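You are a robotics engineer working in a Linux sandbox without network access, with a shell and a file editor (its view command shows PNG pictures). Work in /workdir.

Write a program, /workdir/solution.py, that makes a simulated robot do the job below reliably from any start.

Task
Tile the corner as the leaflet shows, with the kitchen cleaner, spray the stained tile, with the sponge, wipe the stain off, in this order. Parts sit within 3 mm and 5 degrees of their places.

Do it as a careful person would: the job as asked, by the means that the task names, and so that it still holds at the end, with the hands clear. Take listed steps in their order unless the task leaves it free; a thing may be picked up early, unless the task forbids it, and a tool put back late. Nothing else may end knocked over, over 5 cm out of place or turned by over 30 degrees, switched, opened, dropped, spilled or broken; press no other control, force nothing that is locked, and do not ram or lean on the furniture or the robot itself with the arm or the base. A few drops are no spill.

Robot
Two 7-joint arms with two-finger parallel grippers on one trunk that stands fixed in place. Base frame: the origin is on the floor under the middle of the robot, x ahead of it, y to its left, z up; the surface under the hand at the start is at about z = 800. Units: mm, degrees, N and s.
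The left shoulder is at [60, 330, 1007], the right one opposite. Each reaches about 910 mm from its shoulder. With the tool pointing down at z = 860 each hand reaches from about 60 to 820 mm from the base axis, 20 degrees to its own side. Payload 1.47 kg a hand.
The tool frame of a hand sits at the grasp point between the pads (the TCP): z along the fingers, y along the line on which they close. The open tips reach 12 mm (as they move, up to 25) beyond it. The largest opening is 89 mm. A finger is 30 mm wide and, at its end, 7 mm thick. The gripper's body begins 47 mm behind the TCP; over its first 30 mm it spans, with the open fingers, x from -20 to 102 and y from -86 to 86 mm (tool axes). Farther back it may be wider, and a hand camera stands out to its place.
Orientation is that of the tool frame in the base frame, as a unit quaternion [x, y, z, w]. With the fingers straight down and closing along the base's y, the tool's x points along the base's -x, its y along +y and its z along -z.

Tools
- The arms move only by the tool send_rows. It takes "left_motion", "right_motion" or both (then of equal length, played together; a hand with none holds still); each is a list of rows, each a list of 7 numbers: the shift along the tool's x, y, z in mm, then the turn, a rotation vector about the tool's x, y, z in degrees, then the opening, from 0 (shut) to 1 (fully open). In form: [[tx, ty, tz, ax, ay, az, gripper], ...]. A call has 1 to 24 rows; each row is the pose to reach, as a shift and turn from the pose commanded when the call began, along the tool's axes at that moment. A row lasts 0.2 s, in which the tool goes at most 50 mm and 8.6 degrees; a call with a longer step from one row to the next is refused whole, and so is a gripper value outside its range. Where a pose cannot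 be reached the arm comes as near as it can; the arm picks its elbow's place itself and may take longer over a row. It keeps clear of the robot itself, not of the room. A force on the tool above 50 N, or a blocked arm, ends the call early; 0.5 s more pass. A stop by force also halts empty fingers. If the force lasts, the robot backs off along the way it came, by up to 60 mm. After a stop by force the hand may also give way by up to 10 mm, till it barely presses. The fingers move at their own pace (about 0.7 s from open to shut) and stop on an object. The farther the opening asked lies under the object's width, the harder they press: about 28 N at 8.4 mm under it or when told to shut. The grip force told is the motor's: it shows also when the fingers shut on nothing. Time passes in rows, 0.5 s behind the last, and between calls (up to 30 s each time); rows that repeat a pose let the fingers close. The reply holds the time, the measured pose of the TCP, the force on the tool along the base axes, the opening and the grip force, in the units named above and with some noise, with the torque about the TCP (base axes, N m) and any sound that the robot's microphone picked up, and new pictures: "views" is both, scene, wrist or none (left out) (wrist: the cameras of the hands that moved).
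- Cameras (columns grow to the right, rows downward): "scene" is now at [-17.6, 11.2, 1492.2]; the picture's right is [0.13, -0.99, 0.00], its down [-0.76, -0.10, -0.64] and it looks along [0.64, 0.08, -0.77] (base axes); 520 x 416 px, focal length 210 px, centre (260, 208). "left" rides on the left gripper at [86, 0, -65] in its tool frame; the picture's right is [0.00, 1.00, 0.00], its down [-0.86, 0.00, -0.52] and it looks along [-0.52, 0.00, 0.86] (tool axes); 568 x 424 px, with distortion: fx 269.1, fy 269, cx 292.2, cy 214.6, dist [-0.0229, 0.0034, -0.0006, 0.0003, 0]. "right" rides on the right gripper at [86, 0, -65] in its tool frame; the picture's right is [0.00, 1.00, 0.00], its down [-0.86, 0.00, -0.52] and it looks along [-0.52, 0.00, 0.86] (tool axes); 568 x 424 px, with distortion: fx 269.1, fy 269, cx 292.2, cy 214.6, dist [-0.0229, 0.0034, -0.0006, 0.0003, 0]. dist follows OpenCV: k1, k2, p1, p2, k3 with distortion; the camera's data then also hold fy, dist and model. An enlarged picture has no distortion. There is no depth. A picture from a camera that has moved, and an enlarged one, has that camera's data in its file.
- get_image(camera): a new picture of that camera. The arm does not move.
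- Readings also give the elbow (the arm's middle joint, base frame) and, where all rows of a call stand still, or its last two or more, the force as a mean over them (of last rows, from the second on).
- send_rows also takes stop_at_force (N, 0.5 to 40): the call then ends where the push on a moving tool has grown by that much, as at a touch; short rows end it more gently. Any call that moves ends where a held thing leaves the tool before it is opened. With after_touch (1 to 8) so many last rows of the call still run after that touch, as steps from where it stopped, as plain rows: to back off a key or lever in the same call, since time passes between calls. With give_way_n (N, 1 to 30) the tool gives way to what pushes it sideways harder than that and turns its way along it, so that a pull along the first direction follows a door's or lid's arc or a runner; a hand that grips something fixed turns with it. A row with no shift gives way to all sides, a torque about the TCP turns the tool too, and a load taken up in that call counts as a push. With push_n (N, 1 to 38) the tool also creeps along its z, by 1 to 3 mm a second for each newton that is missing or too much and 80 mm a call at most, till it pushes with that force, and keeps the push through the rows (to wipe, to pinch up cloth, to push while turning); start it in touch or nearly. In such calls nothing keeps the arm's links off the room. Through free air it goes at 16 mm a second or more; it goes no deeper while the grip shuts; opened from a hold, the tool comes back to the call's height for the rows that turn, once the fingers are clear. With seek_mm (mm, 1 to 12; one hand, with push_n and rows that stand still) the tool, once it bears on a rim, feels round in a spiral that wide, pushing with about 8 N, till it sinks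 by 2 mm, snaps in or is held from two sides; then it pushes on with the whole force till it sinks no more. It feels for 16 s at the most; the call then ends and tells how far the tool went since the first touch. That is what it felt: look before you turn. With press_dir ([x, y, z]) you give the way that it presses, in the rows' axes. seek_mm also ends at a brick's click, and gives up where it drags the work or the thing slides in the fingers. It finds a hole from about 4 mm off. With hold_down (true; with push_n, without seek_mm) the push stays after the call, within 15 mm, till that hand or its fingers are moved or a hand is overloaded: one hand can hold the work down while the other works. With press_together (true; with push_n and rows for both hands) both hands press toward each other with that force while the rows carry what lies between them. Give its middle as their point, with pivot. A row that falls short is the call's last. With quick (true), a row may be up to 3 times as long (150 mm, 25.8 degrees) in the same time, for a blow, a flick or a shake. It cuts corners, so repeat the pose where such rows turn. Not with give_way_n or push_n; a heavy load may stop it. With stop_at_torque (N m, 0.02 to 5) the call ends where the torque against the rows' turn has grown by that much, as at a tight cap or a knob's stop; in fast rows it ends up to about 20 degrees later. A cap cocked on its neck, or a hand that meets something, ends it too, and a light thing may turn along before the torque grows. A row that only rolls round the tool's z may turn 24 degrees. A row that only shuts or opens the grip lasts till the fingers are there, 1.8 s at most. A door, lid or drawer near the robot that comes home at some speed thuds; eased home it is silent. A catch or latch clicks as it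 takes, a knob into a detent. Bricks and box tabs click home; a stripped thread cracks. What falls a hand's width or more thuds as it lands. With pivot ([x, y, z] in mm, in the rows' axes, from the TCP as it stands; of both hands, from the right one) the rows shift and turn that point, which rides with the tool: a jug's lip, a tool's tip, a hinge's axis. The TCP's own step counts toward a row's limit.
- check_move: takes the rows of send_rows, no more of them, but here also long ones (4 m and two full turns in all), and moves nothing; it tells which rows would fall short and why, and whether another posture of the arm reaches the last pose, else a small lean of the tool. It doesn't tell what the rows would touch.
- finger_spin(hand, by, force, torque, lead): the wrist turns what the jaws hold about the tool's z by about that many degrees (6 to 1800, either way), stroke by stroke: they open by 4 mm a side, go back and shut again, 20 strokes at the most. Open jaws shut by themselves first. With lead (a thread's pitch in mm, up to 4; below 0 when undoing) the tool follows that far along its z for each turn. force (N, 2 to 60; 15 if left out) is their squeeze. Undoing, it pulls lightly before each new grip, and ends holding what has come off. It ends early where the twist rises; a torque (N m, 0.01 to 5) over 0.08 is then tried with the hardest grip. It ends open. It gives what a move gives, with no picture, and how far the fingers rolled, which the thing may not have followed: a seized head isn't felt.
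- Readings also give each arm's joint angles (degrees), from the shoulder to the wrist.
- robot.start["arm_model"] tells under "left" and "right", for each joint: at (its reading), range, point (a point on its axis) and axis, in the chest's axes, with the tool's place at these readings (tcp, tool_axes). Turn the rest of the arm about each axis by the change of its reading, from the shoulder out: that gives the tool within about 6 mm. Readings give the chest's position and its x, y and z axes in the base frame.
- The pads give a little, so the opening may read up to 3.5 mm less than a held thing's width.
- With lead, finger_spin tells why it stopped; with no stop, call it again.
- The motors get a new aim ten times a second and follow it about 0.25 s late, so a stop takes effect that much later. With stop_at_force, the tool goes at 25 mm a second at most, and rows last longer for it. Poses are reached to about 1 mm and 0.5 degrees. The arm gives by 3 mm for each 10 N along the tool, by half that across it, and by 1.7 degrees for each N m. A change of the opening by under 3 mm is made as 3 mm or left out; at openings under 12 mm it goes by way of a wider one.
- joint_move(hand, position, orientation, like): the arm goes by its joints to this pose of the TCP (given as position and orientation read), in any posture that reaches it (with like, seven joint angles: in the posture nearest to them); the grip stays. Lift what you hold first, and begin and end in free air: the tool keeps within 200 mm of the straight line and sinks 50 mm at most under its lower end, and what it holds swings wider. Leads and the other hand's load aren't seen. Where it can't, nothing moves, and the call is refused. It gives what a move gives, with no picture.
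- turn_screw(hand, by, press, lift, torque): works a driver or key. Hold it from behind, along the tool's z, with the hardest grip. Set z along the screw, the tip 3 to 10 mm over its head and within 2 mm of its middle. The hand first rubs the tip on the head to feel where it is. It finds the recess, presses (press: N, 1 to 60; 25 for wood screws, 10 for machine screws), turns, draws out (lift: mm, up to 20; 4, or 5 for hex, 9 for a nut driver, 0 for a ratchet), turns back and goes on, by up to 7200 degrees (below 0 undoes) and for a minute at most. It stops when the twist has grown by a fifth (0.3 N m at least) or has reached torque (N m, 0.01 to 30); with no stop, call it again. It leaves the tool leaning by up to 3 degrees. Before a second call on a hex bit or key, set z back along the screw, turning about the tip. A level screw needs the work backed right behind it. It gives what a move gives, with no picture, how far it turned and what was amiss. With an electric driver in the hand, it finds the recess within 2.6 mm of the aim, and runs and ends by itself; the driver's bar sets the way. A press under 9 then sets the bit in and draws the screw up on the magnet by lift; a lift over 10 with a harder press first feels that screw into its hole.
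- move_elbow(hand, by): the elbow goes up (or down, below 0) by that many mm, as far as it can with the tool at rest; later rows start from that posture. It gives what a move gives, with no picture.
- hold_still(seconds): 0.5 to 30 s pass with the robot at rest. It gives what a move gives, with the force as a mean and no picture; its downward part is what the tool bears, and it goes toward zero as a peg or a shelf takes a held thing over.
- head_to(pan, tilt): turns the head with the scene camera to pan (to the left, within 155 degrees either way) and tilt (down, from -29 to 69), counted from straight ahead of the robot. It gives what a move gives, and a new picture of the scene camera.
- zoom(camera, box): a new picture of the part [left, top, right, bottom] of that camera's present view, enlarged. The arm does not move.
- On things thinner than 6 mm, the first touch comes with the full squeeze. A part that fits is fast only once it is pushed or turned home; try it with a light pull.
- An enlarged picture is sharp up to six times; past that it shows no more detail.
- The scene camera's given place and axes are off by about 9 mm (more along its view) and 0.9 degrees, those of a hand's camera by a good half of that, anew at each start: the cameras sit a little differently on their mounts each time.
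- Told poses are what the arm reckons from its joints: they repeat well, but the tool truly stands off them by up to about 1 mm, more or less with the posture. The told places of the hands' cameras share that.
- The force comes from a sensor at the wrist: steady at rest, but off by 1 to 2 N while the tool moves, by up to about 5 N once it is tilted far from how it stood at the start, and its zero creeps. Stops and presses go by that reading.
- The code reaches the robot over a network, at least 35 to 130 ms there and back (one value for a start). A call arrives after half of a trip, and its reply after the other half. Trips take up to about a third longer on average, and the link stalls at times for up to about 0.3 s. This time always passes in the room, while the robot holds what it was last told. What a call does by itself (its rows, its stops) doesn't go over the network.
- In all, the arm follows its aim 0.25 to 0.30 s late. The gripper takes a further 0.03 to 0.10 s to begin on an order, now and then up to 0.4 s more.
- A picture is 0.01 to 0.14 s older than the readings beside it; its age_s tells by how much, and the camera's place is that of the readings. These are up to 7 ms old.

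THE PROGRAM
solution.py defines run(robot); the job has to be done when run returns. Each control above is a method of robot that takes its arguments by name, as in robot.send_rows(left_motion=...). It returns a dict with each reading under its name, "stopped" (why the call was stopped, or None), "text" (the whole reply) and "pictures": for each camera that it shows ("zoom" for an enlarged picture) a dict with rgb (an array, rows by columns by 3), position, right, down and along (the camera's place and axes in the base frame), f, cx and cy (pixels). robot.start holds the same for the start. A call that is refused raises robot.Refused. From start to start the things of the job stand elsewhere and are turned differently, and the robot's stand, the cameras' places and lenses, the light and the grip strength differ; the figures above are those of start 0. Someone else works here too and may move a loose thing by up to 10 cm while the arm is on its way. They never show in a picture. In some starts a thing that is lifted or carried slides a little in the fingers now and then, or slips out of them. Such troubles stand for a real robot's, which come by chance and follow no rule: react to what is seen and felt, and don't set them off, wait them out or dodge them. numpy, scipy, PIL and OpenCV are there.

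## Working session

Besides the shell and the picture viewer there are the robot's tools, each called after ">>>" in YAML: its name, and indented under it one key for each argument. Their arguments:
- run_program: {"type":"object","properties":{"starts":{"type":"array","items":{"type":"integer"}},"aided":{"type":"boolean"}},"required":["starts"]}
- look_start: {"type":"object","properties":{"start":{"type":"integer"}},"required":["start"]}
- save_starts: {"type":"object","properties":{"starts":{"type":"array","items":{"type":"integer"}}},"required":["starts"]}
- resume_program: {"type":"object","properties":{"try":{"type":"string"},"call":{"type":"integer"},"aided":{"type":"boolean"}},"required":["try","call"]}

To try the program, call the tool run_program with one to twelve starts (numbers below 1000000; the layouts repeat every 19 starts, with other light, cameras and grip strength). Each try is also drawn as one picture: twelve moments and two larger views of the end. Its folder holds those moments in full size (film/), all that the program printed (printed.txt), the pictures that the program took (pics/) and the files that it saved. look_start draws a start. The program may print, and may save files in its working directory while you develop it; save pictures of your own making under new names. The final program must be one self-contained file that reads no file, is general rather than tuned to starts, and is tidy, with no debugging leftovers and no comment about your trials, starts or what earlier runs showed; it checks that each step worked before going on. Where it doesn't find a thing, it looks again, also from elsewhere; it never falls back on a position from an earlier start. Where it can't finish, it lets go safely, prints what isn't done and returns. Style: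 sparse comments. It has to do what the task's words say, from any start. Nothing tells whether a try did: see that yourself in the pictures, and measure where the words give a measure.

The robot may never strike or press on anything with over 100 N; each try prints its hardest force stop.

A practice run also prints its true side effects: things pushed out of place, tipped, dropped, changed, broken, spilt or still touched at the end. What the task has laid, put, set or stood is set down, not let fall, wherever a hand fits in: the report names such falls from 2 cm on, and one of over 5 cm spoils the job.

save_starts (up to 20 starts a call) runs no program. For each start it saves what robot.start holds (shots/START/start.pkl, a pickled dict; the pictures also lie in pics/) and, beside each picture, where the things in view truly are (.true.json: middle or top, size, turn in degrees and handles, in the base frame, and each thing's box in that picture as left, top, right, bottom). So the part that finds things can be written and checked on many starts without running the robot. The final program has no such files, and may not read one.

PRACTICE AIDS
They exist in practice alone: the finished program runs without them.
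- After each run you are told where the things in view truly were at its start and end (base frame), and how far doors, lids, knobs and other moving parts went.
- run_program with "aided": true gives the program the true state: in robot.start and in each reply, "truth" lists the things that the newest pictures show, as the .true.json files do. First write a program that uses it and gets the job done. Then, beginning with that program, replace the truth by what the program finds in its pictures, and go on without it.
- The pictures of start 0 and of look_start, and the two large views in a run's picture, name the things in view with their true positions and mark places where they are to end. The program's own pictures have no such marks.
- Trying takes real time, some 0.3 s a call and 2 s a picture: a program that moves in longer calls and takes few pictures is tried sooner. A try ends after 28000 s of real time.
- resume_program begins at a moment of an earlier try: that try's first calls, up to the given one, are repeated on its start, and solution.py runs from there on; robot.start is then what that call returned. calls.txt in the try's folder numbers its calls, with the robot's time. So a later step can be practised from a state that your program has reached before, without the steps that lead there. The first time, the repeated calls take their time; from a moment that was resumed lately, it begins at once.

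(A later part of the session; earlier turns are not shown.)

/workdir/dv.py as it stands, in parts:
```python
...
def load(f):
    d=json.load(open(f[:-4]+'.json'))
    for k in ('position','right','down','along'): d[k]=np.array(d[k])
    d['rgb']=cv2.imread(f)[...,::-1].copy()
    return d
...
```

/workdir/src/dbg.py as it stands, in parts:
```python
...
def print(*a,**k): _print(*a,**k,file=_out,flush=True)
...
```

```bash
cd /workdir; cat runs/089_start291/dbg.txt | cut -c1-300 | tail -60; echo ------; tail -50 runs/089_start280/dbg.txt | cut -c1-300
```

```text
  spot_panel (0.18 [408.  68. 825.] 0)
   spot_panel (0.17 [406.  68. 835.] 0)
   probe 835.14 for [405.  153.7 829.5]
   probe 835.24 for [405.  153.7 835.1]
  register True left [400.8  66.3 835.2] -0.15 [ 4.9  0.6 -5.4 -0.   0.1  0.5] q[-2,-56,29,165,36,41,-20] t32.7
   spot_panel (0.14 [406.8  56.3 825.2] 0)
   probe 834.84 for [411.4 -24.  815.4]
   probe 834.64 for [411.4 -24.  834.8]
  register False right [0. 0. 0.] 0.00 [0. 0. 0. 0. 0. 0.] q[29,-30,17,154,-9,28,32] t65.3
  spot_panel (0.13 [408.  60. 825.] 0)
   spot_panel (0.15 [408.  56. 825.] 0)
   probe 834.84 for [411.7 -24.3 815.2]
   probe 834.84 for [411.7 -24.3 834.8]
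  register False right [0. 0. 0.] 0.00 [0. 0. 0. 0. 0. 0.] q[28,-31,18,154,-7,28,31] t101.0
  spot_panel (0.13 [408.  52. 825.] 0)
   spot_panel (0.15 [408.  56. 825.] 0)
   probe 835.04 for [411.2 -23.9 815.3]
   probe 834.82 for [411.2 -23.9 835. ]
  register False right [0. 0. 0.] 0.00 [0. 0. 0. 0. 0. 0.] q[32,-30,13,153,-12,29,35] t134.7
  spot_panel (0.15 [408.  60. 825.] 0)
   spot_panel (0.14 [408.  56. 825.] 0)
   probe 834.84 for [411.7 -24.  815. ]
   probe 834.85 for [411.7 -24.  834.8]
  register False right [0. 0. 0.] 0.00 [0. 0. 0. 0. 0. 0.] q[27,-31,19,154,-6,28,30] t169.8
  spot_panel (0.14 [410.  56. 825.] 0)
   spot_panel (0.15 [408.  56. 825.] 0)
   probe 834.74 for [411.4 -24.4 815.7]
   probe 834.84 for [411.4 -24.4 834.7]
  register False right [0. 0. 0.] 0.00 [0. 0. 0. 0. 0. 0.] q[22,-32,24,154,0,28,26] t203.8
  spot_panel (0.15 [406.  58. 825.] 0)
   spot_panel (0.15 [408.  56. 825.] 0)
   probe 834.84 for [412.  -24.6 815.6]
   probe 834.84 for [412.  -24.6 834.8]
  register False right [0. 0. 0.] 0.00 [0. 0. 0. 0. 0. 0.] q[21,-32,25,154,1,28,26] t237.6
  find_work RAISED Trouble('the corner panel was not found') [365.8 -57.1 975.8] q [21, -32, 25, 154, 1, 28, 26] 237.6
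Not done: finding the panel, tiling the floor, setting the skirting, spraying and wiping the stain (the corner panel was not found).
------
   spot_standing ([ -21.2 -301.4   26. ] R)
   stain 0
  sight_skirting ([ -16.7 -301.4   81. ] -0.18 False)
  pick_skirting [-24.1  -0.1 116.8] w 9.1 q[25,-24,-10,148,13,52,-82] t662.9
    feel True 0.0    touch False [-0.5  0.7  0.1] F[-1.2  0.1 -2.2]
     release F [-0.6 -2.8 -1.2] M [-0.28, -0.02, -0.02] [-0.1 -1.1  0.2]
  stand_skirting [ 69.2 116.    5. ] q[46,32,12,73,-6,60,-33] t687.5
   probe 87.44 for [ 54.2 116.   90.5]
  seat_skirting True
   spot_standing ([  27.2 -302.    25.3] R)
   stain 0
  sight_skirting ([  31.7 -302.    81. ] 0.08 False)
  pick_skirting [  0.2   0.5 118.3] w 8.8 q[17,-11,4,135,1,56,-70] t715.3
    feel True 0.1    touch False [-0.6 -0.1  0.3] F[ 0.1  0.3 -1.8]
     release F [ 0.5  3.2 -2.3] M [0.21, -0.09, -0.01] [-0.9  1.3  0.5]
  stand_skirting [  69.2 -116.     5. ] q[24,1,16,114,-4,58,-48] t738.0
   probe 87.52 for [  54.2 -116.    90.5]
  seat_skirting True
   spot_standing ([  75.1 -301.8   25.5] R)
   stain 0
  sight_skirting ([  79.6 -301.8   81. ] -0.23 False)
  pick_skirting [  0.2  -0.4 116.6] w 8.8 q[26,-2,-7,126,0,56,-71] t765.9
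    feel True -0.1    touch False [0.1 0.5 0.1] F[ 0.1  1.6 -1.4]
     release F [ 3.1  1.7 -0.2] M [0.07, -0.22, -0.05] [ 0.7 -0.2  1.3]
  stand_skirting [   0. -185.    5.] q[30,-6,12,119,-6,70,45] t790.6
   probe 87.72 for [   0.  -170.    90.5]
  seat_skirting True
 tile_walls TILED q[35,12,17,97,-18,92,55] t806.0
    spot_cleaner ([ 420.8 -463.5  -36.6] -177.13)
    spot_cleaner ([ 420.9 -461.9  -36.5] -176.40)
   sight_cleaner ([ 420.9 -461.9  -35. ] -176.40) q[27,8,-18,96,-27,46,48] t819.3
      swing right 1 4.3 q[-2,13,-1,82,5,55,-8] t823.6
    take_cleaner None [ 414.1 -463.5  238.7] w 23.9 25.3 F [ 0.   0.7 -7.8] q[-2,26,1,89,13,16,-16] t831.9
    set_cleaner None [  70.9 -175.9  354. ] w 59.5 0.0 F [ 0.   0.5 -0.1] q[9,18,14,62,25,112,-105] t856.8
   carry_cleaner angle 180 -176->-45 ---
    spot_cleaner ([ -5.3 -98.2   9.6] -44.05)
   sight_cleaner ([ -5.3 -98.2  10. ] -44.05) q[-15,-77,37,132,45,76,-6] t861.5
      swing right 1 6.1 q[74,14,-6,66,-28,110,105] t867.6
    take_cleaner None [-10.7 -91.2 281.4] w 23.9 25.1 F [ 0.5  0.4 -7.8] q[68,5,-8,90,-28,93,105] t875.8
    set_cleaner None [-72.1 -91.3 354.1] w 59.5 0.1 F [-0.2  0.6  0.5] q[72,-24,-8,114,-24,68,43] t890.7
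   carry_cleaner angle 0 -44->25 ---
    spot_cleaner ([ -4.8 -60.7   8.7] 25.26)
   sight_cleaner ([ -4.8 -60.7  10. ] 25.26) q[64,-40,5,132,-27,60,52] t895.2
      swing right 1 4.0 q[132,-40,-26,129,-75,103,100] t899.2
   take_cleaner None [-18.8 -69.2 138. ] w 55.6 25.1 F [ 0.1  0.1 -7.3] q[132,-33,-68,153,-132,67,128] t908.3
   spot_held [1.3 0.  2.7] -0.9
   squeeze 4 [-114.9   80.9  200.1] w 75.7 0.0 F [0.4 0.1 0. ] q[20,-35,-41,157,49,90,-72] t939.8
   spray_stain RAISED FellShort('the left arm could not reach its goal') [-223.3  -34.   146.2] q [154, -26, -59, 128, -49, 74, 109] 919.1
  clean_tile RAISED FellShort('the left arm could not reach its goal') [-223.3  -34.   146.2] q [154, -26, -59, 128, -49, 74, 109] 919.1
Not done: spraying and wiping the stain (the left arm could not reach its goal).
```

```bash
cd /workdir; cat src/d_panel.py
```

```text
# The panel's frame: origin in the middle of its floor, x toward the back wall.
PITCH, RIB, BACK, SIDE, WALL_TOP = 116, 5, 69.2, -185, 101
WALLS = vec([(BACK - 2, SIDE - 14, -20), (BACK + 14, 188, WALL_TOP + 2)], [(-72, SIDE - 14, -20), (BACK, SIDE + 2, WALL_TOP + 2)])
IN_THE_WAY = vec([(BACK - 2, SIDE, -40), (BACK + 90, 190, WALL_TOP + 2)], [(-75, -362, -40), (BACK + 90, SIDE + 2, WALL_TOP + 2)],
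                 [(-BACK, SIDE, -40), (BACK, -SIDE, -5)], [(-80, -170, -40), (0, 170, -19)])
RIBS = PITCH * vec(*[[(-.5, y, 0), (.5, y, 0)] for y in (-1, -.5, .5, 1, 1.5)],
                   *[[(x, -.5, 0), (x, .5, 0)] for x in (-1 / 6, 1 / 6)], [(-.5, -1.5, 0), (-.5, 1.5, 0)]) + Z * RIB / 3


def on_panel(p):
    return abs(p[0]) < BACK and abs(p[1]) < -SIDE


def hand_clear(p, R, opening):
    """Whether the hand, coming along its fingers to this pose, keeps off the walls, the rack, the panel and its batten."""
    w, z = opening / 2, tip(opening)
    fingers = [(x, s * y, h) for x in (-16, 16) for s in (1, -1) for y, h in ((w + 8, z), (w + 24, z - 45))]
    body = [(x, s * (w + 45 if x < 30 else 45), -45) for x in (-20, 20, 60, 102) for s in (-1, -0.5, 0, 0.5, 1)]
    return not blocked(p + vec(*fingers, *body) @ R.T, p - R[:, 2] * 2000, IN_THE_WAY).any()


def rib_points(spacing):
    points, along = [], []
    for a, b in RIBS:
        length = np.linalg.norm(b - a)
        for s in np.arange(6, length - 5, spacing):
            points.append(a + (b - a) * s / length)
            along.append(unit(b - a))
    return vec(*points), vec(*along)


def spot_panel(view, centre, half):
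    """Searches the view for the pattern of the dark ribs: how well it matches, its middle and its yaw."""
    points, along = rib_points(4)
    best = -1, None, None
    for yaw, height in product(range(-15, 16, 3), (-10, 0, 10)):
        table = grid(centre + Z * height, yaw, half, 2)
        light, score = view.sample(table)[..., 0], 0
        for i in (0, 1):
            lines = np.nan_to_num(np.minimum(np.roll(light, 3, i), np.roll(light, -3, i)) - light, nan=0.02).clip(0, 0.15)
            pattern = np.zeros((61, 177), 'f4')
            pattern[tuple(np.round(points[along[:, i] == 0, :2] / 2 + (30, 88)).astype(int).T)] = 1
            score = score + cv2.filter2D(cv2.GaussianBlur(lines, (0, 0), 1), -1, pattern / pattern.sum() - 1 / pattern.size)
        at = np.unravel_index(score.argmax(), score.shape)
        if score[at] > best[0]:
            best = score[at], table[at], yaw
    return best


def fit_panel(arm, views, origin, yaw, reaches, give=0.05):
    """Fits the panel's pose and the error of the camera's mount to the ribs; also tells the share of them found."""
    points, along = rib_points(7)
    across = np.cross(Z, along)
    state, floor = np.r_[origin, yaw, arm.mount], origin[2]
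    for reach in reaches:
        origin, turn, seen = state[:3], rot(Z, state[3]), []
        for view in views:
            placed = origin + points @ turn.T
            scale = view.scale(placed)
            offsets = np.linspace(-1, 1, 41) * np.maximum(reach * scale, 2)[:, None]
            line = placed, along @ turn.T, across @ turn.T
            _, uv, n = view.profiles(*line, offsets)
            half = sum(abs(((view.project(placed + d) - uv) * n).sum(1)) for d in (across @ turn.T, Z * RIB / 2))[:, None]
            light = np.exp([view.profiles(*line, offsets + d)[0][..., 0] for d in (-half - 1, -half + 1, half - 1, half + 1)])
            at, height = peaks((light[0] - light[1] - light[2] + light[3]) / np.fmax.reduce(light, (0, 2))[:, None], offsets)
            ok = (height > 0.12) & ~blocked(points, (view.eye - origin) @ turn, WALLS)
            seen.append((view, points[ok], (uv + at[:, None] * n)[ok], n[ok] / scale[ok, None]))

        def edges(s):
            arm.mount = s[4:]
            return np.concatenate([((view.project(s[:3] + p @ rot(Z, s[3]).T) - uv) * n).sum(1) for view, p, uv, n in seen])

        def misfit(s):
            return np.r_[softened(edges(s), max(reach / 8, 0.4)), (s[2] - floor) / give, s[4:] / (3, 3, 4, 0.4, 0.4, 0.4)]

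        state = optimize.least_squares(misfit, state).x
    return state[:3], state[3], (abs(edges(state)) < 0.7).sum() / len(views) / len(points)


def register(arm, origin, yaw):
    """Looks at the empty panel from several sides, touches its floor and makes it the arm's work frame, if it is there."""
    def view_from(heading, pitch, distance, side):
        target = origin + level(yaw + 90) * side * arm.sign
        return arm.look_from(*gaze(target, tool(yaw - heading * arm.sign, pitch), distance), height=origin[2] + 130)

    arm.mount = np.zeros(6)
    views = [view_from(180, 90, 300, 40)]
    origin, yaw, share = fit_panel(arm, views, *spot_panel(views[0], origin, (120, 240))[1:], (12, 6, 3), give=30)
    for reach in (25, 4):
        floor = share > 0.6 and arm.probe(origin + level(yaw + 90) * 87 * arm.sign, arm.aim_R, reach, reach)
        if not floor:
            return False
        origin = vec(*origin[:2], floor)
    origin, yaw, _ = fit_panel(arm, views, origin, yaw, (12, 6, 3))
    for stance in ((180, 75, 240, 130), (165, 75, 240, -70), (90, 90, 240, -10), (90, 65, 240, 80), (20, 60, 240, 110)):
        views.append(view_from(*stance))
        origin, yaw, _ = fit_panel(arm, views, origin, yaw, (14, 9, 5, 3))
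    origin, yaw, share = fit_panel(arm, views, origin, yaw, (2, 1.5))
    if share < 0.5 or np.linalg.norm(arm.mount[:3]) > 20:
        arm.mount = np.zeros(6)
        return False
    arm.neutral = np.nanmedian(views[0].sample(grid(origin, yaw, (50, 160), 4)), (0, 1))
    arm.rebase(origin, yaw)
    return True


def find_panel(arm, first=None):
    if first and register(arm, *first):
        return
    for x, y in ((400, 100), (400, -80), (400, 220), (520, 60), (300, 60)):
        view = arm.look_from(vec(x, y, 1150), tool(-170 * arm.sign, 85), height=1150)
        score, origin, yaw = spot_panel(view, vec(x + 50, y, 835), (300, 450))
        if score > 0.05 and register(arm, vec(*origin[:2], 835), yaw):
            return
    raise Trouble('the corner panel was not found')
```

```bash
cd /workdir; ls runs/089_start291/ runs/089_start291/pics | head -60; cat off.py; cat mont.py; cat src/c_eye.py
```

```text
runs/089_start291/:
calls.txt
dbg.txt
film
film.png
log.pkl
pics
printed.txt
q.pkl
solution.py

runs/089_start291/pics:
000_left.json
000_left.png
000_right.json
000_right.png
000_scene.json
000_scene.png
003_left.json
003_left.png
006_left.json
006_left.png
019_left.json
019_left.png
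022_left.json
022_left.png
024_left.json
024_left.png
027_left.json
027_left.png
029_left.json
029_left.png
035_right.json
035_right.png
048_right.json
048_right.png
051_right.json
051_right.png
053_right.json
053_right.png
056_right.json
056_right.png
058_right.json
058_right.png
062_right.json
062_right.png
065_right.json
065_right.png
079_right.json
079_right.png
081_right.json
081_right.png
084_right.json
084_right.png
086_right.json
086_right.png
088_right.json
088_right.png
092_right.json
092_right.png
import pickle,time,types,sys,glob
src=''.join(open(f'/workdir/src/{f}').read() for f in sorted(__import__('os').listdir('/workdir/src')) if f[1]=='_' and f[0]<'m')
exec(src)
np.set_printoptions(precision=2,suppress=True,linewidth=170)
def fake(side):
    a=Arm.__new__(Arm); a.side=side; a.origin=np.zeros(3); a.axes=np.eye(3); a.mount=np.zeros(6); a.neutral=np.zeros(3); return a
def mkview(a,l):
    a.p=a.local(l['p']); a.R=a.axes.T@l['R']; a.width=l['width']; return View(a,l['pic'])
RUNS=['029_start10','028_start16','029_start0','029_start2']
def log(r): return pickle.load(open(f'/workdir/runs/{r}/log.pkl','rb'))
def tr(L,name): return [t for l in L if l.get('truth') for t in l['truth'] if t['name']==name]
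def calibrated(r,side,L=None):
    L=L or log(r); a=fake(side)
    V=[mkview(a,l) for l in L if l['side']==side and l['tag']=='calib']
    s,o,y=spot_panel(V[:1],835); o,y,q=fit_panel(a,V[:1],o,y,(8,4)); o,y,q=fit_panel(a,V,o,y,(12,8,4,2,1.5))
    a.origin=o; a.axes=rot(Z,y)
    v=mkview(a,[l for l in L if l['side']==side and l['tag']=='calib'][0])
    a.neutral=np.nanmedian(v.sample(grid(np.zeros(3),0,(50,160),4)),(0,1))
    return a
def glob_(a,p): return a.origin+a.axes@p
def view_of(e):
    a=fake(e['side']); a.sign=1 if e['side']=='left' else -1; a.origin=e['origin']; a.axes=e['axes']; a.mount=e['mount']; a.neutral=e['neutral']; a.p=e['p']; a.R=e['R']; a.width=e['width']; return View(a,e['pic'])
import sys,cv2,numpy as np,glob
# usage: mont.py out cols scale flip files...
out,cols,sc,flip=sys.argv[1],int(sys.argv[2]),float(sys.argv[3]),int(sys.argv[4])
ims=[]
for f in sys.argv[5:]:
    im=cv2.imread(f)
    if flip and 'scene' not in f and 'film' not in f: im=im[::-1,::-1].copy()
    g=min(2.0,max(1,200/np.percentile(im,97)))
    im=np.clip(im*g,0,255).astype('uint8')
    c=np.zeros((430,570,3),'uint8'); s=min(570/im.shape[1],430/im.shape[0],1)
    if s<1: im=cv2.resize(im,None,fx=s,fy=s,interpolation=cv2.INTER_AREA)
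    c[:im.shape[0],:im.shape[1]]=im[:430,:570]
    c=cv2.resize(c,None,fx=sc,fy=sc,interpolation=cv2.INTER_CUBIC if sc>1 else cv2.INTER_AREA)
    cv2.putText(c,f.split('/')[-1][:-4],(4,14),0,0.5,(0,255,255),1)
    ims.append(c)
while len(ims)%cols: ims.append(ims[0]*0)
cv2.imwrite(out,np.vstack([np.hstack(ims[i:i+cols]) for i in range(0,len(ims),cols)]))
class View:
    """A picture from a hand's camera. Colours are log brightness, red over blue, and green over both."""

    def __init__(self, arm, picture):
        self.arm, self.picture = arm, picture
        self.p, self.R = arm.p, arm.R
        self.told = arm.local(picture['position'])
        self.told_axes = arm.axes.T @ vec(picture['right'], picture['down'], picture['along']).T
        r, g, b = np.log(cv2.GaussianBlur(picture['rgb'].astype('f4'), (0, 0), 0.7) + 6).transpose(2, 0, 1)
        self.colours = np.dstack([(r + g + b) / 3, r - b, g - (r + b) / 2])
        self.free = np.zeros(r.shape, 'u1')
        self.free[3:-3, 3:-3] = 1
        w, z = arm.width / 2, tip(arm.width)
        outline = [(w - 3, z + 3), (w + 12, z + 3), (w + 24, z - 45), (w + 45, z - 62), (w - 22, z - 70), (w - 4, z - 48)]
        for side in (1, -1):
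            finger = vec(*[(x, side * y, z) for x in (-17, 17) for y, z in outline])
            uv = self.project(self.p + finger @ self.R.T).clip(-3000, 3000)
            cv2.fillPoly(self.free, [uv[:6].astype('i4')], 0)
            cv2.fillPoly(self.free, [uv[6:].astype('i4')], 0)
            for i in range(6):
                cv2.fillConvexPoly(self.free, uv[[i, (i + 1) % 6, (i + 1) % 6 + 6, i + 6]].astype('i4'), 0)

    @property
    def eye(self):
        return self.told + self.R @ self.arm.mount[:3]

    def project(self, points):
        pic = self.picture
        q = (points - self.eye) @ (self.R @ turned(self.arm.mount[3:]) @ self.R.T @ self.told_axes)
        x, y = (np.clip(q[..., i] / np.maximum(q[..., 2], 0.1), -3, 3) for i in (0, 1))
        k1, k2, p1, p2, k3 = pic.get('dist', np.zeros(5))
        r = np.minimum(x * x + y * y, 2.5)
        u = x * k + 2 * p1 * x * y + p2 * (r + 2 * x * x)
        v = y * k + 2 * p2 * x * y + p1 * (r + 2 * y * y)
        return np.stack([pic['f'] * u + pic['cx'], pic.get('fy', pic['f']) * v + pic['cy']], -1) - 0.5

    def pixels(self, uv):
        """Colours at a table of picture positions; NaN where the fingers or the border are in the way."""
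        uv = uv.astype('f4')
        colours = cv2.remap(self.colours, uv, None, cv2.INTER_LINEAR)
        colours[cv2.remap(self.free, uv, None, cv2.INTER_NEAREST) == 0] = np.nan
        return colours

    def sample(self, points):
        return self.pixels(self.project(points))

    def profiles(self, points, along, outward, offsets):
        """Colours across lines through these points, with the points' pixels and the lines' normals."""
        uv = self.project(points)
        t = unit(self.project(points + along) - uv + 1e-9)
        n = t[:, ::-1] * (1, -1)
        n *= np.sign(((self.project(points + outward) - uv) * n).sum(1))[:, None]
        across = uv[:, None] + offsets[..., None] * n[:, None]
        return np.mean([self.pixels(across + k * t[:, None]) for k in (-3, -1.5, 0, 1.5, 3)], 0), uv, n

    def scale(self, points):
        return self.picture['f'] / np.maximum((points - self.eye) @ self.told_axes[:, 2], 1)


def grid(centre, yaw, half, step):
    """Level points round a centre; the first index runs along that yaw."""
    a, b = (np.arange(-(h // step), h // step + 1) * step for h in half)
    return centre + a[:, None, None] * level(yaw) + b[:, None] * level(yaw + 90)


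def peaks(score, offsets):
    """Where each row is highest, between its samples, and how high."""
    score = np.nan_to_num(score, nan=-9)
    rows, k = np.arange(len(score)), score.argmax(1).clip(1, score.shape[1] - 2)
    a, b, c = (score[rows, k + i] for i in (-1, 0, 1))
    at = offsets[rows, k] + np.clip((a - c) / (2 * (a - 2 * b + c) - 1e-9), -1, 1) * (offsets[:, 1] - offsets[:, 0])
    return at, np.where((b >= a) & (b >= c) & (np.minimum(a, c) > -9), b, 0)


def softened(misses, scale):
    """Misses weighted so that stray ones count little in a fit."""
    return np.sign(misses) * scale * np.sqrt(np.log1p((misses / scale) ** 2))


def blocked(points, eye, boxes):
    """Which points lie behind one of these upright boxes, each given as its low and high corner."""
    ray = (eye - points)[:, None, None] + 1e-9
    t = (boxes - points[:, None, None]) / ray
    enter, leave = t.min(2).max(-1), t.max(2).min(-1)
    return ((enter < leave) & (leave > 0) & (enter < 1)).any(1)
```

```bash
cd /workdir; cat src/a_base.py src/b_arm.py
```

```text
from contextlib import suppress
from dataclasses import dataclass, replace
from itertools import product

import cv2
import numpy as np
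from scipy import ndimage, optimize
from scipy.spatial.transform import Rotation

X, Y, Z = np.eye(3)


class Trouble(Exception):
    pass


class Slipped(Trouble):
    pass


class FellShort(Trouble):
    pass


def vec(*a):
    return np.array(a, float)


def unit(a):
    return a / np.linalg.norm(a, axis=-1, keepdims=True)


def wrap(a, period=360):
    return (a + period / 2) % period - period / 2


def rot(axis, deg):
    return turned(unit(vec(*axis)) * deg)


def turned(by):
    return Rotation.from_rotvec(by, degrees=True).as_matrix()


def turn_of(R):
    return Rotation.from_matrix(R).as_rotvec(degrees=True)


def azimuth(v):
    return np.degrees(np.arctan2(v[1], v[0]))


def level(heading):
    return rot(Z, heading) @ X


def leaning(toward, deg):
    return rot(np.cross(Z, toward), deg)


def tool(heading, pitch=90):
    """Tool axes with the fingers pitched down from that heading and the camera on top."""
    return rot(Z, heading) @ rot(Y, pitch) @ vec((0, 0, 1), (0, -1, 0), (1, 0, 0))


def heading_of(R):
    return azimuth(R[:, 1]) + 90


def tip(opening):
    """How far the fingertips stand beyond the TCP."""
    return np.sqrt(55 ** 2 - (opening / 2 - 9) ** 2) - 30.2


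class Arm:
    """One arm with its camera. Poses are in its work frame: the base's at first, later the panel's."""

    def __init__(self, robot, side):
        self.robot, self.side = robot, side
        self.sign = 1 if side == 'left' else -1
        self.origin, self.axes = np.zeros(3), np.eye(3)
        self.mount, self.neutral = np.zeros(6), np.zeros(3)
        self.read(robot.start)
        self.opening, self.pressing, self.held = self.width, False, None
        self.resync()
        chest = vec(*robot.start['chest axes']).T
        self.shoulder = chest @ robot.start['arm_model'][side]['point'][0] + robot.start['chest position']
        # The last joint tells which way round the wrist is wound.
        wound = -self.sign * (robot.start[side + '_joint angles'][6] - 20)
        self.wound = -wound + wrap(heading_of(self.R) + wound)

    def local(self, p):
        return (vec(*p) - self.origin) @ self.axes

    def rebase(self, origin, yaw):
        turn = rot(Z, yaw)
        self.aim, self.aim_R, self.wound = (self.aim - origin) @ turn, turn.T @ self.aim_R, self.wound - yaw
        self.origin, self.axes = self.origin + self.axes @ origin, self.axes @ turn
        self.read(self.reply)

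    def read(self, reply):
        self.reply = reply
        self.p = self.local(reply[self.side + '_position'])
        self.R = self.axes.T @ Rotation.from_quat(reply[self.side + '_orientation']).as_matrix()
        self.width = reply[self.side + '_width']
        return reply

    def resync(self):
        self.aim, self.aim_R = self.p.copy(), self.R.copy()

    def short(self):
        return np.linalg.norm(self.p - self.aim) > 6 or np.linalg.norm(turn_of(self.R.T @ self.aim_R)) > 4

    def bearing(self, p):
        return azimuth(p - self.local(self.shoulder))

    def spare(self, p, R):
        """How many mm of reach the arm has left at this pose."""
        hand = R[:, 2]
        flange = p - 150 * hand - self.local(self.shoulder)
        wrist = flange - 97 * hand - 76 * unit(flange - hand * (flange @ hand))
        return 649 - np.linalg.norm(wrist)

    def rows(self, way, step, turn):
        """Short steps through these poses, turning the way that keeps the wrist within its range."""
        rows, p, R = [], self.aim, self.aim_R
        h0 = self.wound + wrap(heading_of(R) - self.wound)
        for goal, G in way:
            near = h0 if np.linalg.norm(turn_of(R.T @ G)) < 30 else -50 * self.sign
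            h1 = near + wrap(heading_of(G) - near)
            lean = rot(Z, -h0) @ R
            rest = turn_of(lean.T @ rot(Z, -h1) @ G)
            n = np.ceil(max(np.linalg.norm(goal - p) / step, (abs(h1 - h0) + np.linalg.norm(rest)) / turn, 1))
            for t in np.arange(1, n + 1) / n:
                h = h0 + (h1 - h0) * t
                rows.append((p + (goal - p) * t, rot(Z, h) @ lean @ turned(rest * t), h))
            p, R, h0 = goal, G, h1
        return rows

    def follow(self, way, opening=None, step=40, turn=8, loose=False, **options):
        """Moves through these poses; True if the touch asked for ended the move."""
        if opening is not None:
            self.opening = opening
        rows = self.rows(way, step, turn)
        for i in range(0, len(rows), 24):
            part = rows[i:i + 24]
            motion = [[*(self.aim_R.T @ (p - self.aim)).tolist(), *turn_of(self.aim_R.T @ R).tolist(),
                       min(float(self.opening) / 89, 1.0)] for p, R, _ in part]
            stopped = self.read(self.robot.send_rows(**{self.side + '_motion': motion}, views='none', **options))['stopped']
            self.aim, self.aim_R, self.wound = part[-1]
            loaded, self.pressing = self.pressing or 'push_n' in options, 'push_n' in options
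            if self.short() and not (stopped or loaded or loose):
                self.read(self.robot.hold_still(seconds=1))
            short = self.short() and not loose
            if stopped or short or loaded:
                self.resync()
            lost = stopped and 'left the tool' in stopped
            if self.held and (lost and self.side + ' hand' in stopped or self.width < 3):
                self.held = None
                raise Slipped(f'the {self.side} hand lost what it held')
            if lost:
                return self.follow(way[-1:] if i else way, None, step, turn, **options)
            if stopped and 'as much as was asked' in stopped:
                return True
            if stopped:
                raise Trouble(f'the {self.side} arm was {stopped}')
            if short and not loaded:
                raise FellShort(f'the {self.side} arm could not reach its goal')
        return False

    def go(self, p, R=None, opening=None, **options):
        return self.follow([(vec(*p), self.aim_R if R is None else R)], opening, **options)

    def shift(self, by, **options):
        return self.go(self.aim + by, **options)

    def within(self, p, R):
        """This place, or the nearest one toward the shoulder that the arm reaches."""
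        inward = unit((self.local(self.shoulder) - p) * (1, 1, 0))
        return next((q for q in (p + inward * d for d in range(0, 400, 10)) if self.spare(q, R) > 15), p)

    def rise(self, height):
        if self.aim[2] < height - 30:
            self.follow([(self.within(vec(*self.aim[:2], z), self.aim_R), self.aim_R)
                         for z in sorted({min(self.aim[2] + 100, height), height})])

    def unwind(self, height=300, slack=35):
        """Brings the elbow back on top, with the hand high up, if it has wandered."""
        if abs(self.reply[self.side + '_joint angles'][2]) >= slack:
            with suppress(FellShort):
                self.rise(height)
            self.swing(self.within(vec(*self.aim[:2], max(self.aim[2], height)), self.aim_R), self.aim_R)

    def hop(self, p, R, opening=None, height=165):
        """Up, across and down to a pose; by way of another posture if a joint comes to its end."""
        over = self.within(vec(*p[:2], height), R) if p[2] < height else p
        try:
            self.rise(height)
            self.go(over, R, opening)
        except FellShort:
            self.unwind(height + 130, 0)
            self.swing(self.within(vec(*over[:2], height + 130), R), R)
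            self.go(over, R, opening)
        if p[2] < height:
            self.go(p, step=30)

    def swing(self, p, R, roll=0):
        """Goes through free air by the joints, to arrive with the elbow on top and the forearm rolled about so far."""
        bearing, heading = self.bearing(p - R[:, 2] * 250), wrap(heading_of(R) + 50 * self.sign) - 50 * self.sign
        like = [-self.sign * (bearing + azimuth(self.axes[:, 0])), -20, 0, 110, roll, 70, self.sign * (heading - bearing) - roll]
        pose = {'position': (self.origin + self.axes @ p).tolist(), 'orientation': Rotation.from_matrix(self.axes @ R).as_quat().tolist()}
        for _ in range(2):
            try:
                stopped = self.read(self.robot.joint_move(hand=self.side, like=vec(*like).tolist(), **pose))['stopped']
            except self.robot.Refused:
                self.go(p, R)
                continue
            self.resync()
            self.wound = heading
            if stopped:
                raise Trouble(f'the {self.side} arm was {stopped}')
            return

    def park(self):
        spot = self.local((300, 450 * self.sign, 1200))
        if np.linalg.norm(self.p - spot) > 20:
            self.hop(spot, tool(-90 * self.sign), 89, spot[2] - 60)
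            self.unwind(spot[2], 50)

    def grip(self, opening):
        self.held, closing = None, opening < self.width
        self.go(self.aim, opening=opening, loose=True)
        if closing and self.width > 3 and self.reply[self.side + '_finger_force'] > 3:
            self.held = self.aim, self.aim_R
        return self.width

    def set_down(self, p, R, room=8, height=190):
        """Carries what it holds over the walls to this pose and lets it go there."""
        self.hop(p + Z * 20, R, height=max(height, p[2] + 100))
        self.touch(p - Z * 3, force=4, step=2)
        self.let_go(room)

    def let_go(self, room=30):
        self.grip(min(self.width + room, 89))
        self.shift(-self.aim_R[:, 2] * 50, step=15)

    def withdraw(self):
        """Puts what it holds back where it took it, and draws the hand back."""
        if self.held:
            with suppress(Slipped):
                self.set_down(*self.held, height=self.held[0][2] + 180)
        self.shift(-self.aim_R[:, 2] * 30, step=15, loose=True)

    def touch(self, goal, R=None, force=3.5, step=1, **options):
        """Goes toward a pose till it touches something."""
        step = max(step, np.linalg.norm(goal - self.aim) / 23.9)
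        return self.go(goal, R, step=step, stop_at_force=force, **options)

    def feel(self, way, expected, beyond=3, **options):
        """Touches something about `expected` mm along that way; a stop well short of it is tried again."""
        start = self.aim
        for _ in range(3):
            touched = self.touch(start + way * (expected + beyond), **options)
            if not touched or (self.p - start) @ way > expected - 1.5:
                break
        return touched

    def probe(self, point, R, above=9, beyond=4, wary=False):
        """The height at which the lowest corner of the shut fingers meets something about this point, or None."""
        corner = R @ vec(*(-np.sign(R[2, :2].round(2)) * (15, 7)), tip(0))
        if self.go(point - corner + Z * above, R, 0, step=20, **({'stop_at_force': 10} if wary else {})):
            self.shift(Z * 20)
            return None
        if not self.feel(-Z, above, beyond):
            return None
        height = self.p[2] + corner[2] - 0.4
        self.shift(Z * above, step=10)
        return height

    def drag(self, p, by, R):
        """Presses down on a thing with the shut fingers at about this pose and slides it."""
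        self.go(p + Z * 18, R, 0, step=25)
        if self.touch(p - Z * 8, step=2):
            way = [(self.aim, R)] * 4 + [(self.aim + by, R)] * 4
            # A tile that snaps down into its place can stop the arm by the jolt.
            with suppress(Trouble):
                self.follow(way, step=np.linalg.norm(by) / 15.5, push_n=6, press_dir=(R.T @ -Z).tolist())
        self.shift(Z * 40, step=8)

    def look(self):
        return View(self, self.robot.get_image(camera=self.side)['pictures'][self.side])

    def look_from(self, p, R, opening=89, height=165):
        """Takes a picture from this pose, or from as near to it as the arm reaches."""
        self.hop(self.within(p, R), R, opening, height)
        return self.look()


def gaze(target, R, distance, up=0):
    """The pose from which a hand's camera has this target in the middle of its picture, or so many degrees above it."""
    return target - R @ (vec(86, 0, -65) + rot(Y, up) @ vec(-0.52, 0, 0.86) * distance), R
```

```bash
cd /workdir; cat src/p_cleaner.py src/z_run.py
```

```text
COUNTER, GLAZE = -35, BACK - THICK
SHELF, STAIN, NOZZLE, TRIGGER = vec(390, -400, COUNTER), vec(GLAZE, 0, 38), vec(58, 0, 259), vec(15, 0, 204)
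READY = 25  # The nozzle's heading at which the right hand gets round the bottle from behind.


@dataclass
class Thing:
    """Where a thing was last seen, and where it was first taken from."""
    p: np.ndarray
    yaw: float = 0
    home: tuple = None

    def taken(self):
        self.home = self.home or (self.p, self.yaw)

    def is_at(self, p, yaw, period=360):
        return np.linalg.norm(self.p - p) < 20 and abs(wrap(self.yaw - yaw, period)) < 12


@dataclass
class Grasp:
    """A hold on the cleaner, in its own frame: the origin under its neck, x along its nozzle."""
    point: np.ndarray
    angle: float
    pitch: float
    opening: float
    width: float
    roll: float = 0

    def at(self, foot, heading):
        return foot + rot(Z, heading) @ self.point, tool(heading + self.angle, self.pitch)

    def way_in(self, arm, foot, heading):
        p, R = self.at(foot, heading)
        steep = tool(heading + self.angle + self.roll / 3, 60 + self.roll / 2)
        above = arm.within(vec(*(p - R[:, 2] * 130)[:2], foot[2] + 345), steep)
        return [(above, steep), *[(p - R[:, 2] * 110 + Z * 50, R)] * int(self.pitch < 35), (p - R[:, 2] * 75, R)]


def by_collar(angle):
    return Grasp(Z * 208 - level(angle) * 15, angle, 42, 43, 31)


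def by_head(angle, pitch):
    return Grasp(Z * 256 - level(angle) * 8, angle, pitch, 60, 24)


BY_BODY = Grasp(vec(-16, 0, 112), 0, 15, 89, 56, -60)  # Held here, the bottle balances when it is tipped.


def sight_cleaner(arm, near, distance=230):
    """The foot and heading of the cleaner, seen from two sides and from close by."""
    for offset in ((0, 0, 0), (-30, 130, 0), (-30, -130, 0), (-150, 0, 0)):
        foot = near + offset
        for _ in range(4):
            target = foot + Z * 235
            views = [arm.look_from(*gaze(target, tool(arm.bearing(target) + side, 50), distance, 21), height=foot[2] + 330)
                     for side in (24, -24)]
            found = spot_cleaner(views, foot, (150, 170))
            if found is None:
                break
            old, foot = foot, vec(*found[0][:2], near[2])
            if distance < 300 and np.linalg.norm(foot - old) < 25:
                return foot, found[1]
            distance = 230
        distance = 330
    raise Trouble('the kitchen cleaner was not found standing')


def take_cleaner(arm, grasp, cleaner):
    above, *way = grasp.way_in(arm, cleaner.p, cleaner.yaw)
    arm.swing(*above, grasp.roll)
    arm.follow(way, grasp.opening, step=30)
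    p, R = grasp.at(cleaner.p, cleaner.yaw)
    if arm.touch(p, R, force=4, step=5) or abs(arm.grip(0) - grasp.width) > 4:
        raise Slipped('the cleaner could not be taken')
    cleaner.taken()
    arm.go(p + Z * 16, step=8)


def leave_cleaner(arm, grasp):
    arm.grip(grasp.opening)
    heading = heading_of(arm.aim_R) - grasp.angle
    out = grasp.way_in(arm, arm.aim - rot(Z, heading) @ grasp.point, heading)[::-1]
    arm.go(*out[0], step=12)
    arm.follow(out[1:], step=30)


def set_cleaner(arm, grasp, foot, heading):
    p, R = grasp.at(foot, heading)
    arm.go(p + Z * 30, R, step=12, turn=5)
    if not arm.touch(p - Z * 12, force=6):
        raise Trouble('the cleaner found nothing to stand on')
    arm.grip(grasp.opening)
    # The bottle may have slid down till its head rests on the fingers.
    arm.touch(p, force=6)
    leave_cleaner(arm, grasp)


def carry_cleaner(arm, grasp, cleaner, goal):
    """Takes the cleaner to another foot and heading, over the walls if that is far."""
    take_cleaner(arm, grasp, cleaner)
    (p, P), (q, Q) = grasp.at(cleaner.p, cleaner.yaw), grasp.at(*goal)
    if np.linalg.norm(p - q) > 150:
        high = WALL_TOP + 40 + grasp.point[2]
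        over = [vec(*(r - level(arm.bearing(r)) * 50 * (foot[2] < 0))[:2], high) for r, foot in ((p, cleaner.p), (q, goal[0]))]
        arm.follow([(p + Z * 60, P), (over[0], P), (over[1], Q), (q + Z * 60, Q)], step=20, turn=4)
    set_cleaner(arm, grasp, *goal)


def far_grasp(arm, foot, heading):
    """How to hold the cleaner at arm's length: by its collar from the side, where the head is out of the way, else by its head."""
    angle = wrap(arm.bearing(foot) - heading)
    if 45 < abs(angle) < 125:
        return by_collar(np.sign(angle) * 95)
    return by_head(180 * (abs(angle) > 90), 40)


def nearer(foot):
    """A place on the panel where the hand reaches round the cleaner more easily."""
    return vec(foot[0], max(foot[1] - 60, -100), TILE)


def next_move(arm, foot, heading, goal, wanted):
    """The grasp, foot and heading that bring the cleaner nearer to its goal. On the panel the hand keeps to easy headings."""
    if foot[2] == COUNTER:
        grasp = far_grasp(arm, foot, heading)
        if goal[2] == COUNTER:
            return grasp, goal, wanted
        off = wrap(arm.bearing(goal) + 28 - grasp.angle - wanted)
        return (grasp, goal, wanted) if abs(off) < 58 else (grasp, nearer(goal), wanted + off - np.sign(off) * 58)
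    if goal[2] == COUNTER:
        grasp = far_grasp(arm, goal, wanted)
        off = wrap(arm.bearing(foot) + 28 - grasp.angle - heading)
        if abs(off) < 70:
            return grasp, goal, wanted
        goal, wanted = nearer(foot), heading + off - np.sign(off) * 56
    angle = min((0, 180), key=lambda a: max(abs(wrap(h + a - arm.bearing(goal))) for h in (heading, wanted)))
    return by_head(angle, 60), goal, wanted


def bring_cleaner(arm, cleaner, goal, wanted):
    """Moves the cleaner till it is seen standing at the goal with about the wanted heading."""
    for _ in range(10):
        if cleaner.is_at(goal, wanted):
            return
        grasp, *to = next_move(arm, cleaner.p, cleaner.yaw, goal, wanted)
        try:
            carry_cleaner(arm, grasp, cleaner, to)
            near = to[0]
        except Slipped:
            near = min(cleaner.p, to[0], key=lambda p: np.linalg.norm((p - arm.p)[:2]))
            leave_cleaner(arm, grasp)
        cleaner.p, cleaner.yaw = sight_cleaner(arm, near)
    raise Trouble('the cleaner could not be brought to its place')


def squeeze(arm, p, R):
    """Works the trigger at this pose; tells how often it clicked."""
    back, clicks = arm.aim, 0
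    if not arm.touch(p, R, force=8, step=8):
        for _ in range(4):
            arm.grip(0)
            clicks += 'click' in arm.reply['text']
            arm.grip(76)
    arm.go(back, step=20)
    return clicks


def spray(right, left, cleaner):
    """Tips the cleaner toward the stain with one hand while the other works its trigger; tells how often it sprayed."""
    B = rot(Z, np.degrees(np.arcsin((right.origin[1] - 75) / 350))) @ rot(Y, 50)
    tipped, grasp, clicks = STAIN - B @ (NOZZLE + X * 190), BY_BODY, 0
    take_cleaner(right, grasp, cleaner)
    p, R = grasp.at(cleaner.p, cleaner.yaw)
    aside = vec(p[0] - 120, (tipped + B @ grasp.point)[1] - 15, 185), tool(10, 35)
    right.follow([(p + Z * 35, R), aside, (tipped + B @ grasp.point, B @ tool(0, grasp.pitch))], step=15, turn=4)
    Q = B @ tool(-90, 20)
    q = tipped + B @ TRIGGER - Q[:, 2] * 10
    way = [(q - Q[:, 2] * 120 + Z * 100, tool(-100, 70)), (q - Q[:, 2] * 95, Q)]
    try:
        left.follow(way, 80)
        for _ in range(4):
            found = spot_held(left.look(), tipped, B)
            if found is None:
                break
            grasp = replace(grasp, point=(right.aim - found[0]) @ B @ rot(Y, found[1]), pitch=grasp.pitch - found[1])
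            right.go(tipped + B @ grasp.point, B @ tool(0, grasp.pitch), step=5, turn=2)
            if np.linalg.norm(found[0] + B @ rot(Y, found[1]) @ TRIGGER - tipped - B @ TRIGGER) < 6:
                clicks += squeeze(left, q, Q)
            if clicks > 2:
                break
    finally:
        left.go(*way[0])
        left.park()
        if right.held:
            p, R = grasp.at(cleaner.p, cleaner.yaw)
            right.follow([aside, (p + Z * 35, R)], step=15, turn=4)
            set_cleaner(right, grasp, cleaner.p, cleaner.yaw)
    return clicks


def spray_stain(right, left, cleaner):
    """Fetches the cleaner onto the tiled floor, where it can be taken by its body, sprays and puts it back."""
    cleaner.p, cleaner.yaw = sight_cleaner(right, cleaner.p, 330)
    stand, clicks = vec(-6, np.clip(40 - right.origin[1], -60, 100), TILE), 0
    for _ in range(4):
        bring_cleaner(right, cleaner, stand, READY)
        try:
            clicks += spray(right, left, cleaner)
        except Slipped:
            leave_cleaner(right, BY_BODY)
        cleaner.p, cleaner.yaw = sight_cleaner(right, stand)
        if clicks > 2:
            break
    bring_cleaner(right, cleaner, *cleaner.home)
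    if not clicks:
        raise Trouble('the cleaner would not spray')


def find_work(right, left):
    right.park()
    find_panel(left)
    left.park()
    find_panel(right, (left.origin, azimuth(left.axes[:, 0])))


def tile_floors(right, left):
    empty, rests = list(CELLS), []
    while empty:
        arm, other = (right, left) if empty[0].hand == 'right' else (left, right)
        other.park()
        empty.remove(tile_floor(arm, empty, rests))


def run(robot):
    right, left = Arm(robot, 'right'), Arm(robot, 'left')
    steps = [('finding the panel', lambda: find_work(right, left)), ('tiling the floor', lambda: tile_floors(right, left)),
             ('setting the skirting', lambda: tile_walls(right)), ('spraying and wiping the stain', lambda: clean_tile(right, left))]
    try:
        while steps:
            steps[0][1]()
            steps.pop(0)
    except (Trouble, robot.Refused) as trouble:
        print(f'Not done: {", ".join(name for name, _ in steps)} ({trouble}).')
    for arm in (left, right):
        try:
            if arm.held:
                arm.set_down(*arm.held)
            arm.park()
        except (Trouble, robot.Refused) as trouble:
            print(f'The {arm.side} hand could not be cleared ({trouble}).')
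```

```bash
cd /workdir; P=runs/089_start291/pics; python3 mont.py v/a.png 3 0.8 0 $P/035_right.png $P/048_right.png $P/051_right.png $P/053_right.png $P/056_right.png $P/058_right.png; python3 - <<'E'
import pickle
L=pickle.load(open('/workdir/runs/089_start291/log.pkl','rb'))
for i,l in enumerate(L[:20]): print(i,l['side'],l.get('tag'),l['p'].round(),l['mount'].round(1), list(l.keys()) if i==0 else '')
E
```

```text
0 left find_work [ 399.  100. 1150.] [0. 0. 0. 0. 0. 0.] ['side', 'pic', 'p', 'R', 'width', 'origin', 'axes', 'mount', 'neutral', 'truth', 'tag', 'clock']
1 left register [ 338.  108. 1028.] [0. 0. 0. 0. 0. 0.] 
2 left register [404. 197. 982.] [-0.  -0.  -5.5  0.   0.1 -0. ] 
3 left register [402.  -4. 981.] [ 2.8  0.2 -5.8 -0.2  0.1  0.6] 
4 left register [402.  20. 976.] [ 3.8  2.6 -5.4 -0.1  0.1  0.6] 
5 left register [400. 171. 979.] [ 4.8  0.4 -5.2 -0.1  0.1  0.5] 
6 left register [366. 190. 976.] [ 4.6  0.5 -5.4 -0.1  0.2  0.5] 
7 right register [ 330.   28. 1029.] [0. 0. 0. 0. 0. 0.] 
8 right register [411. -66. 981.] [ -0.    0.  -18.3  -0.4  -0.2  -0. ] 
9 right register [404. 133. 982.] [  6.4   0.  -19.6  -0.2   0.1  -0.1] 
10 right register [402. 112. 976.] [  8.7   0.6 -19.3  -0.2   0.1  -0.2] 
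11 right register [401. -40. 979.] [ 10.7   2.2 -18.6  -0.3  -0.   -0.1] 
12 right register [366. -57. 976.] [ 11.    2.6 -18.6  -0.3  -0.    0. ] 
13 right find_work [ 399.   99. 1150.] [0. 0. 0. 0. 0. 0.] 
14 right register [ 338.   20. 1028.] [0. 0. 0. 0. 0. 0.] 
15 right register [412. -67. 982.] [ -0.    0.  -18.6  -0.4  -0.3  -0. ] 
16 right register [404. 132. 981.] [  5.9  -0.1 -19.8  -0.3   0.   -0. ] 
17 right register [401. 110. 976.] [  9.4  -1.5 -19.2  -0.3  -0.   -0. ] 
18 right register [400. -39. 979.] [ 10.9   2.5 -18.3  -0.5  -0.1   0.3] 
19 right register [366. -58. 976.] [ 10.9   2.6 -18.8  -0.5  -0.    0.3] 
```

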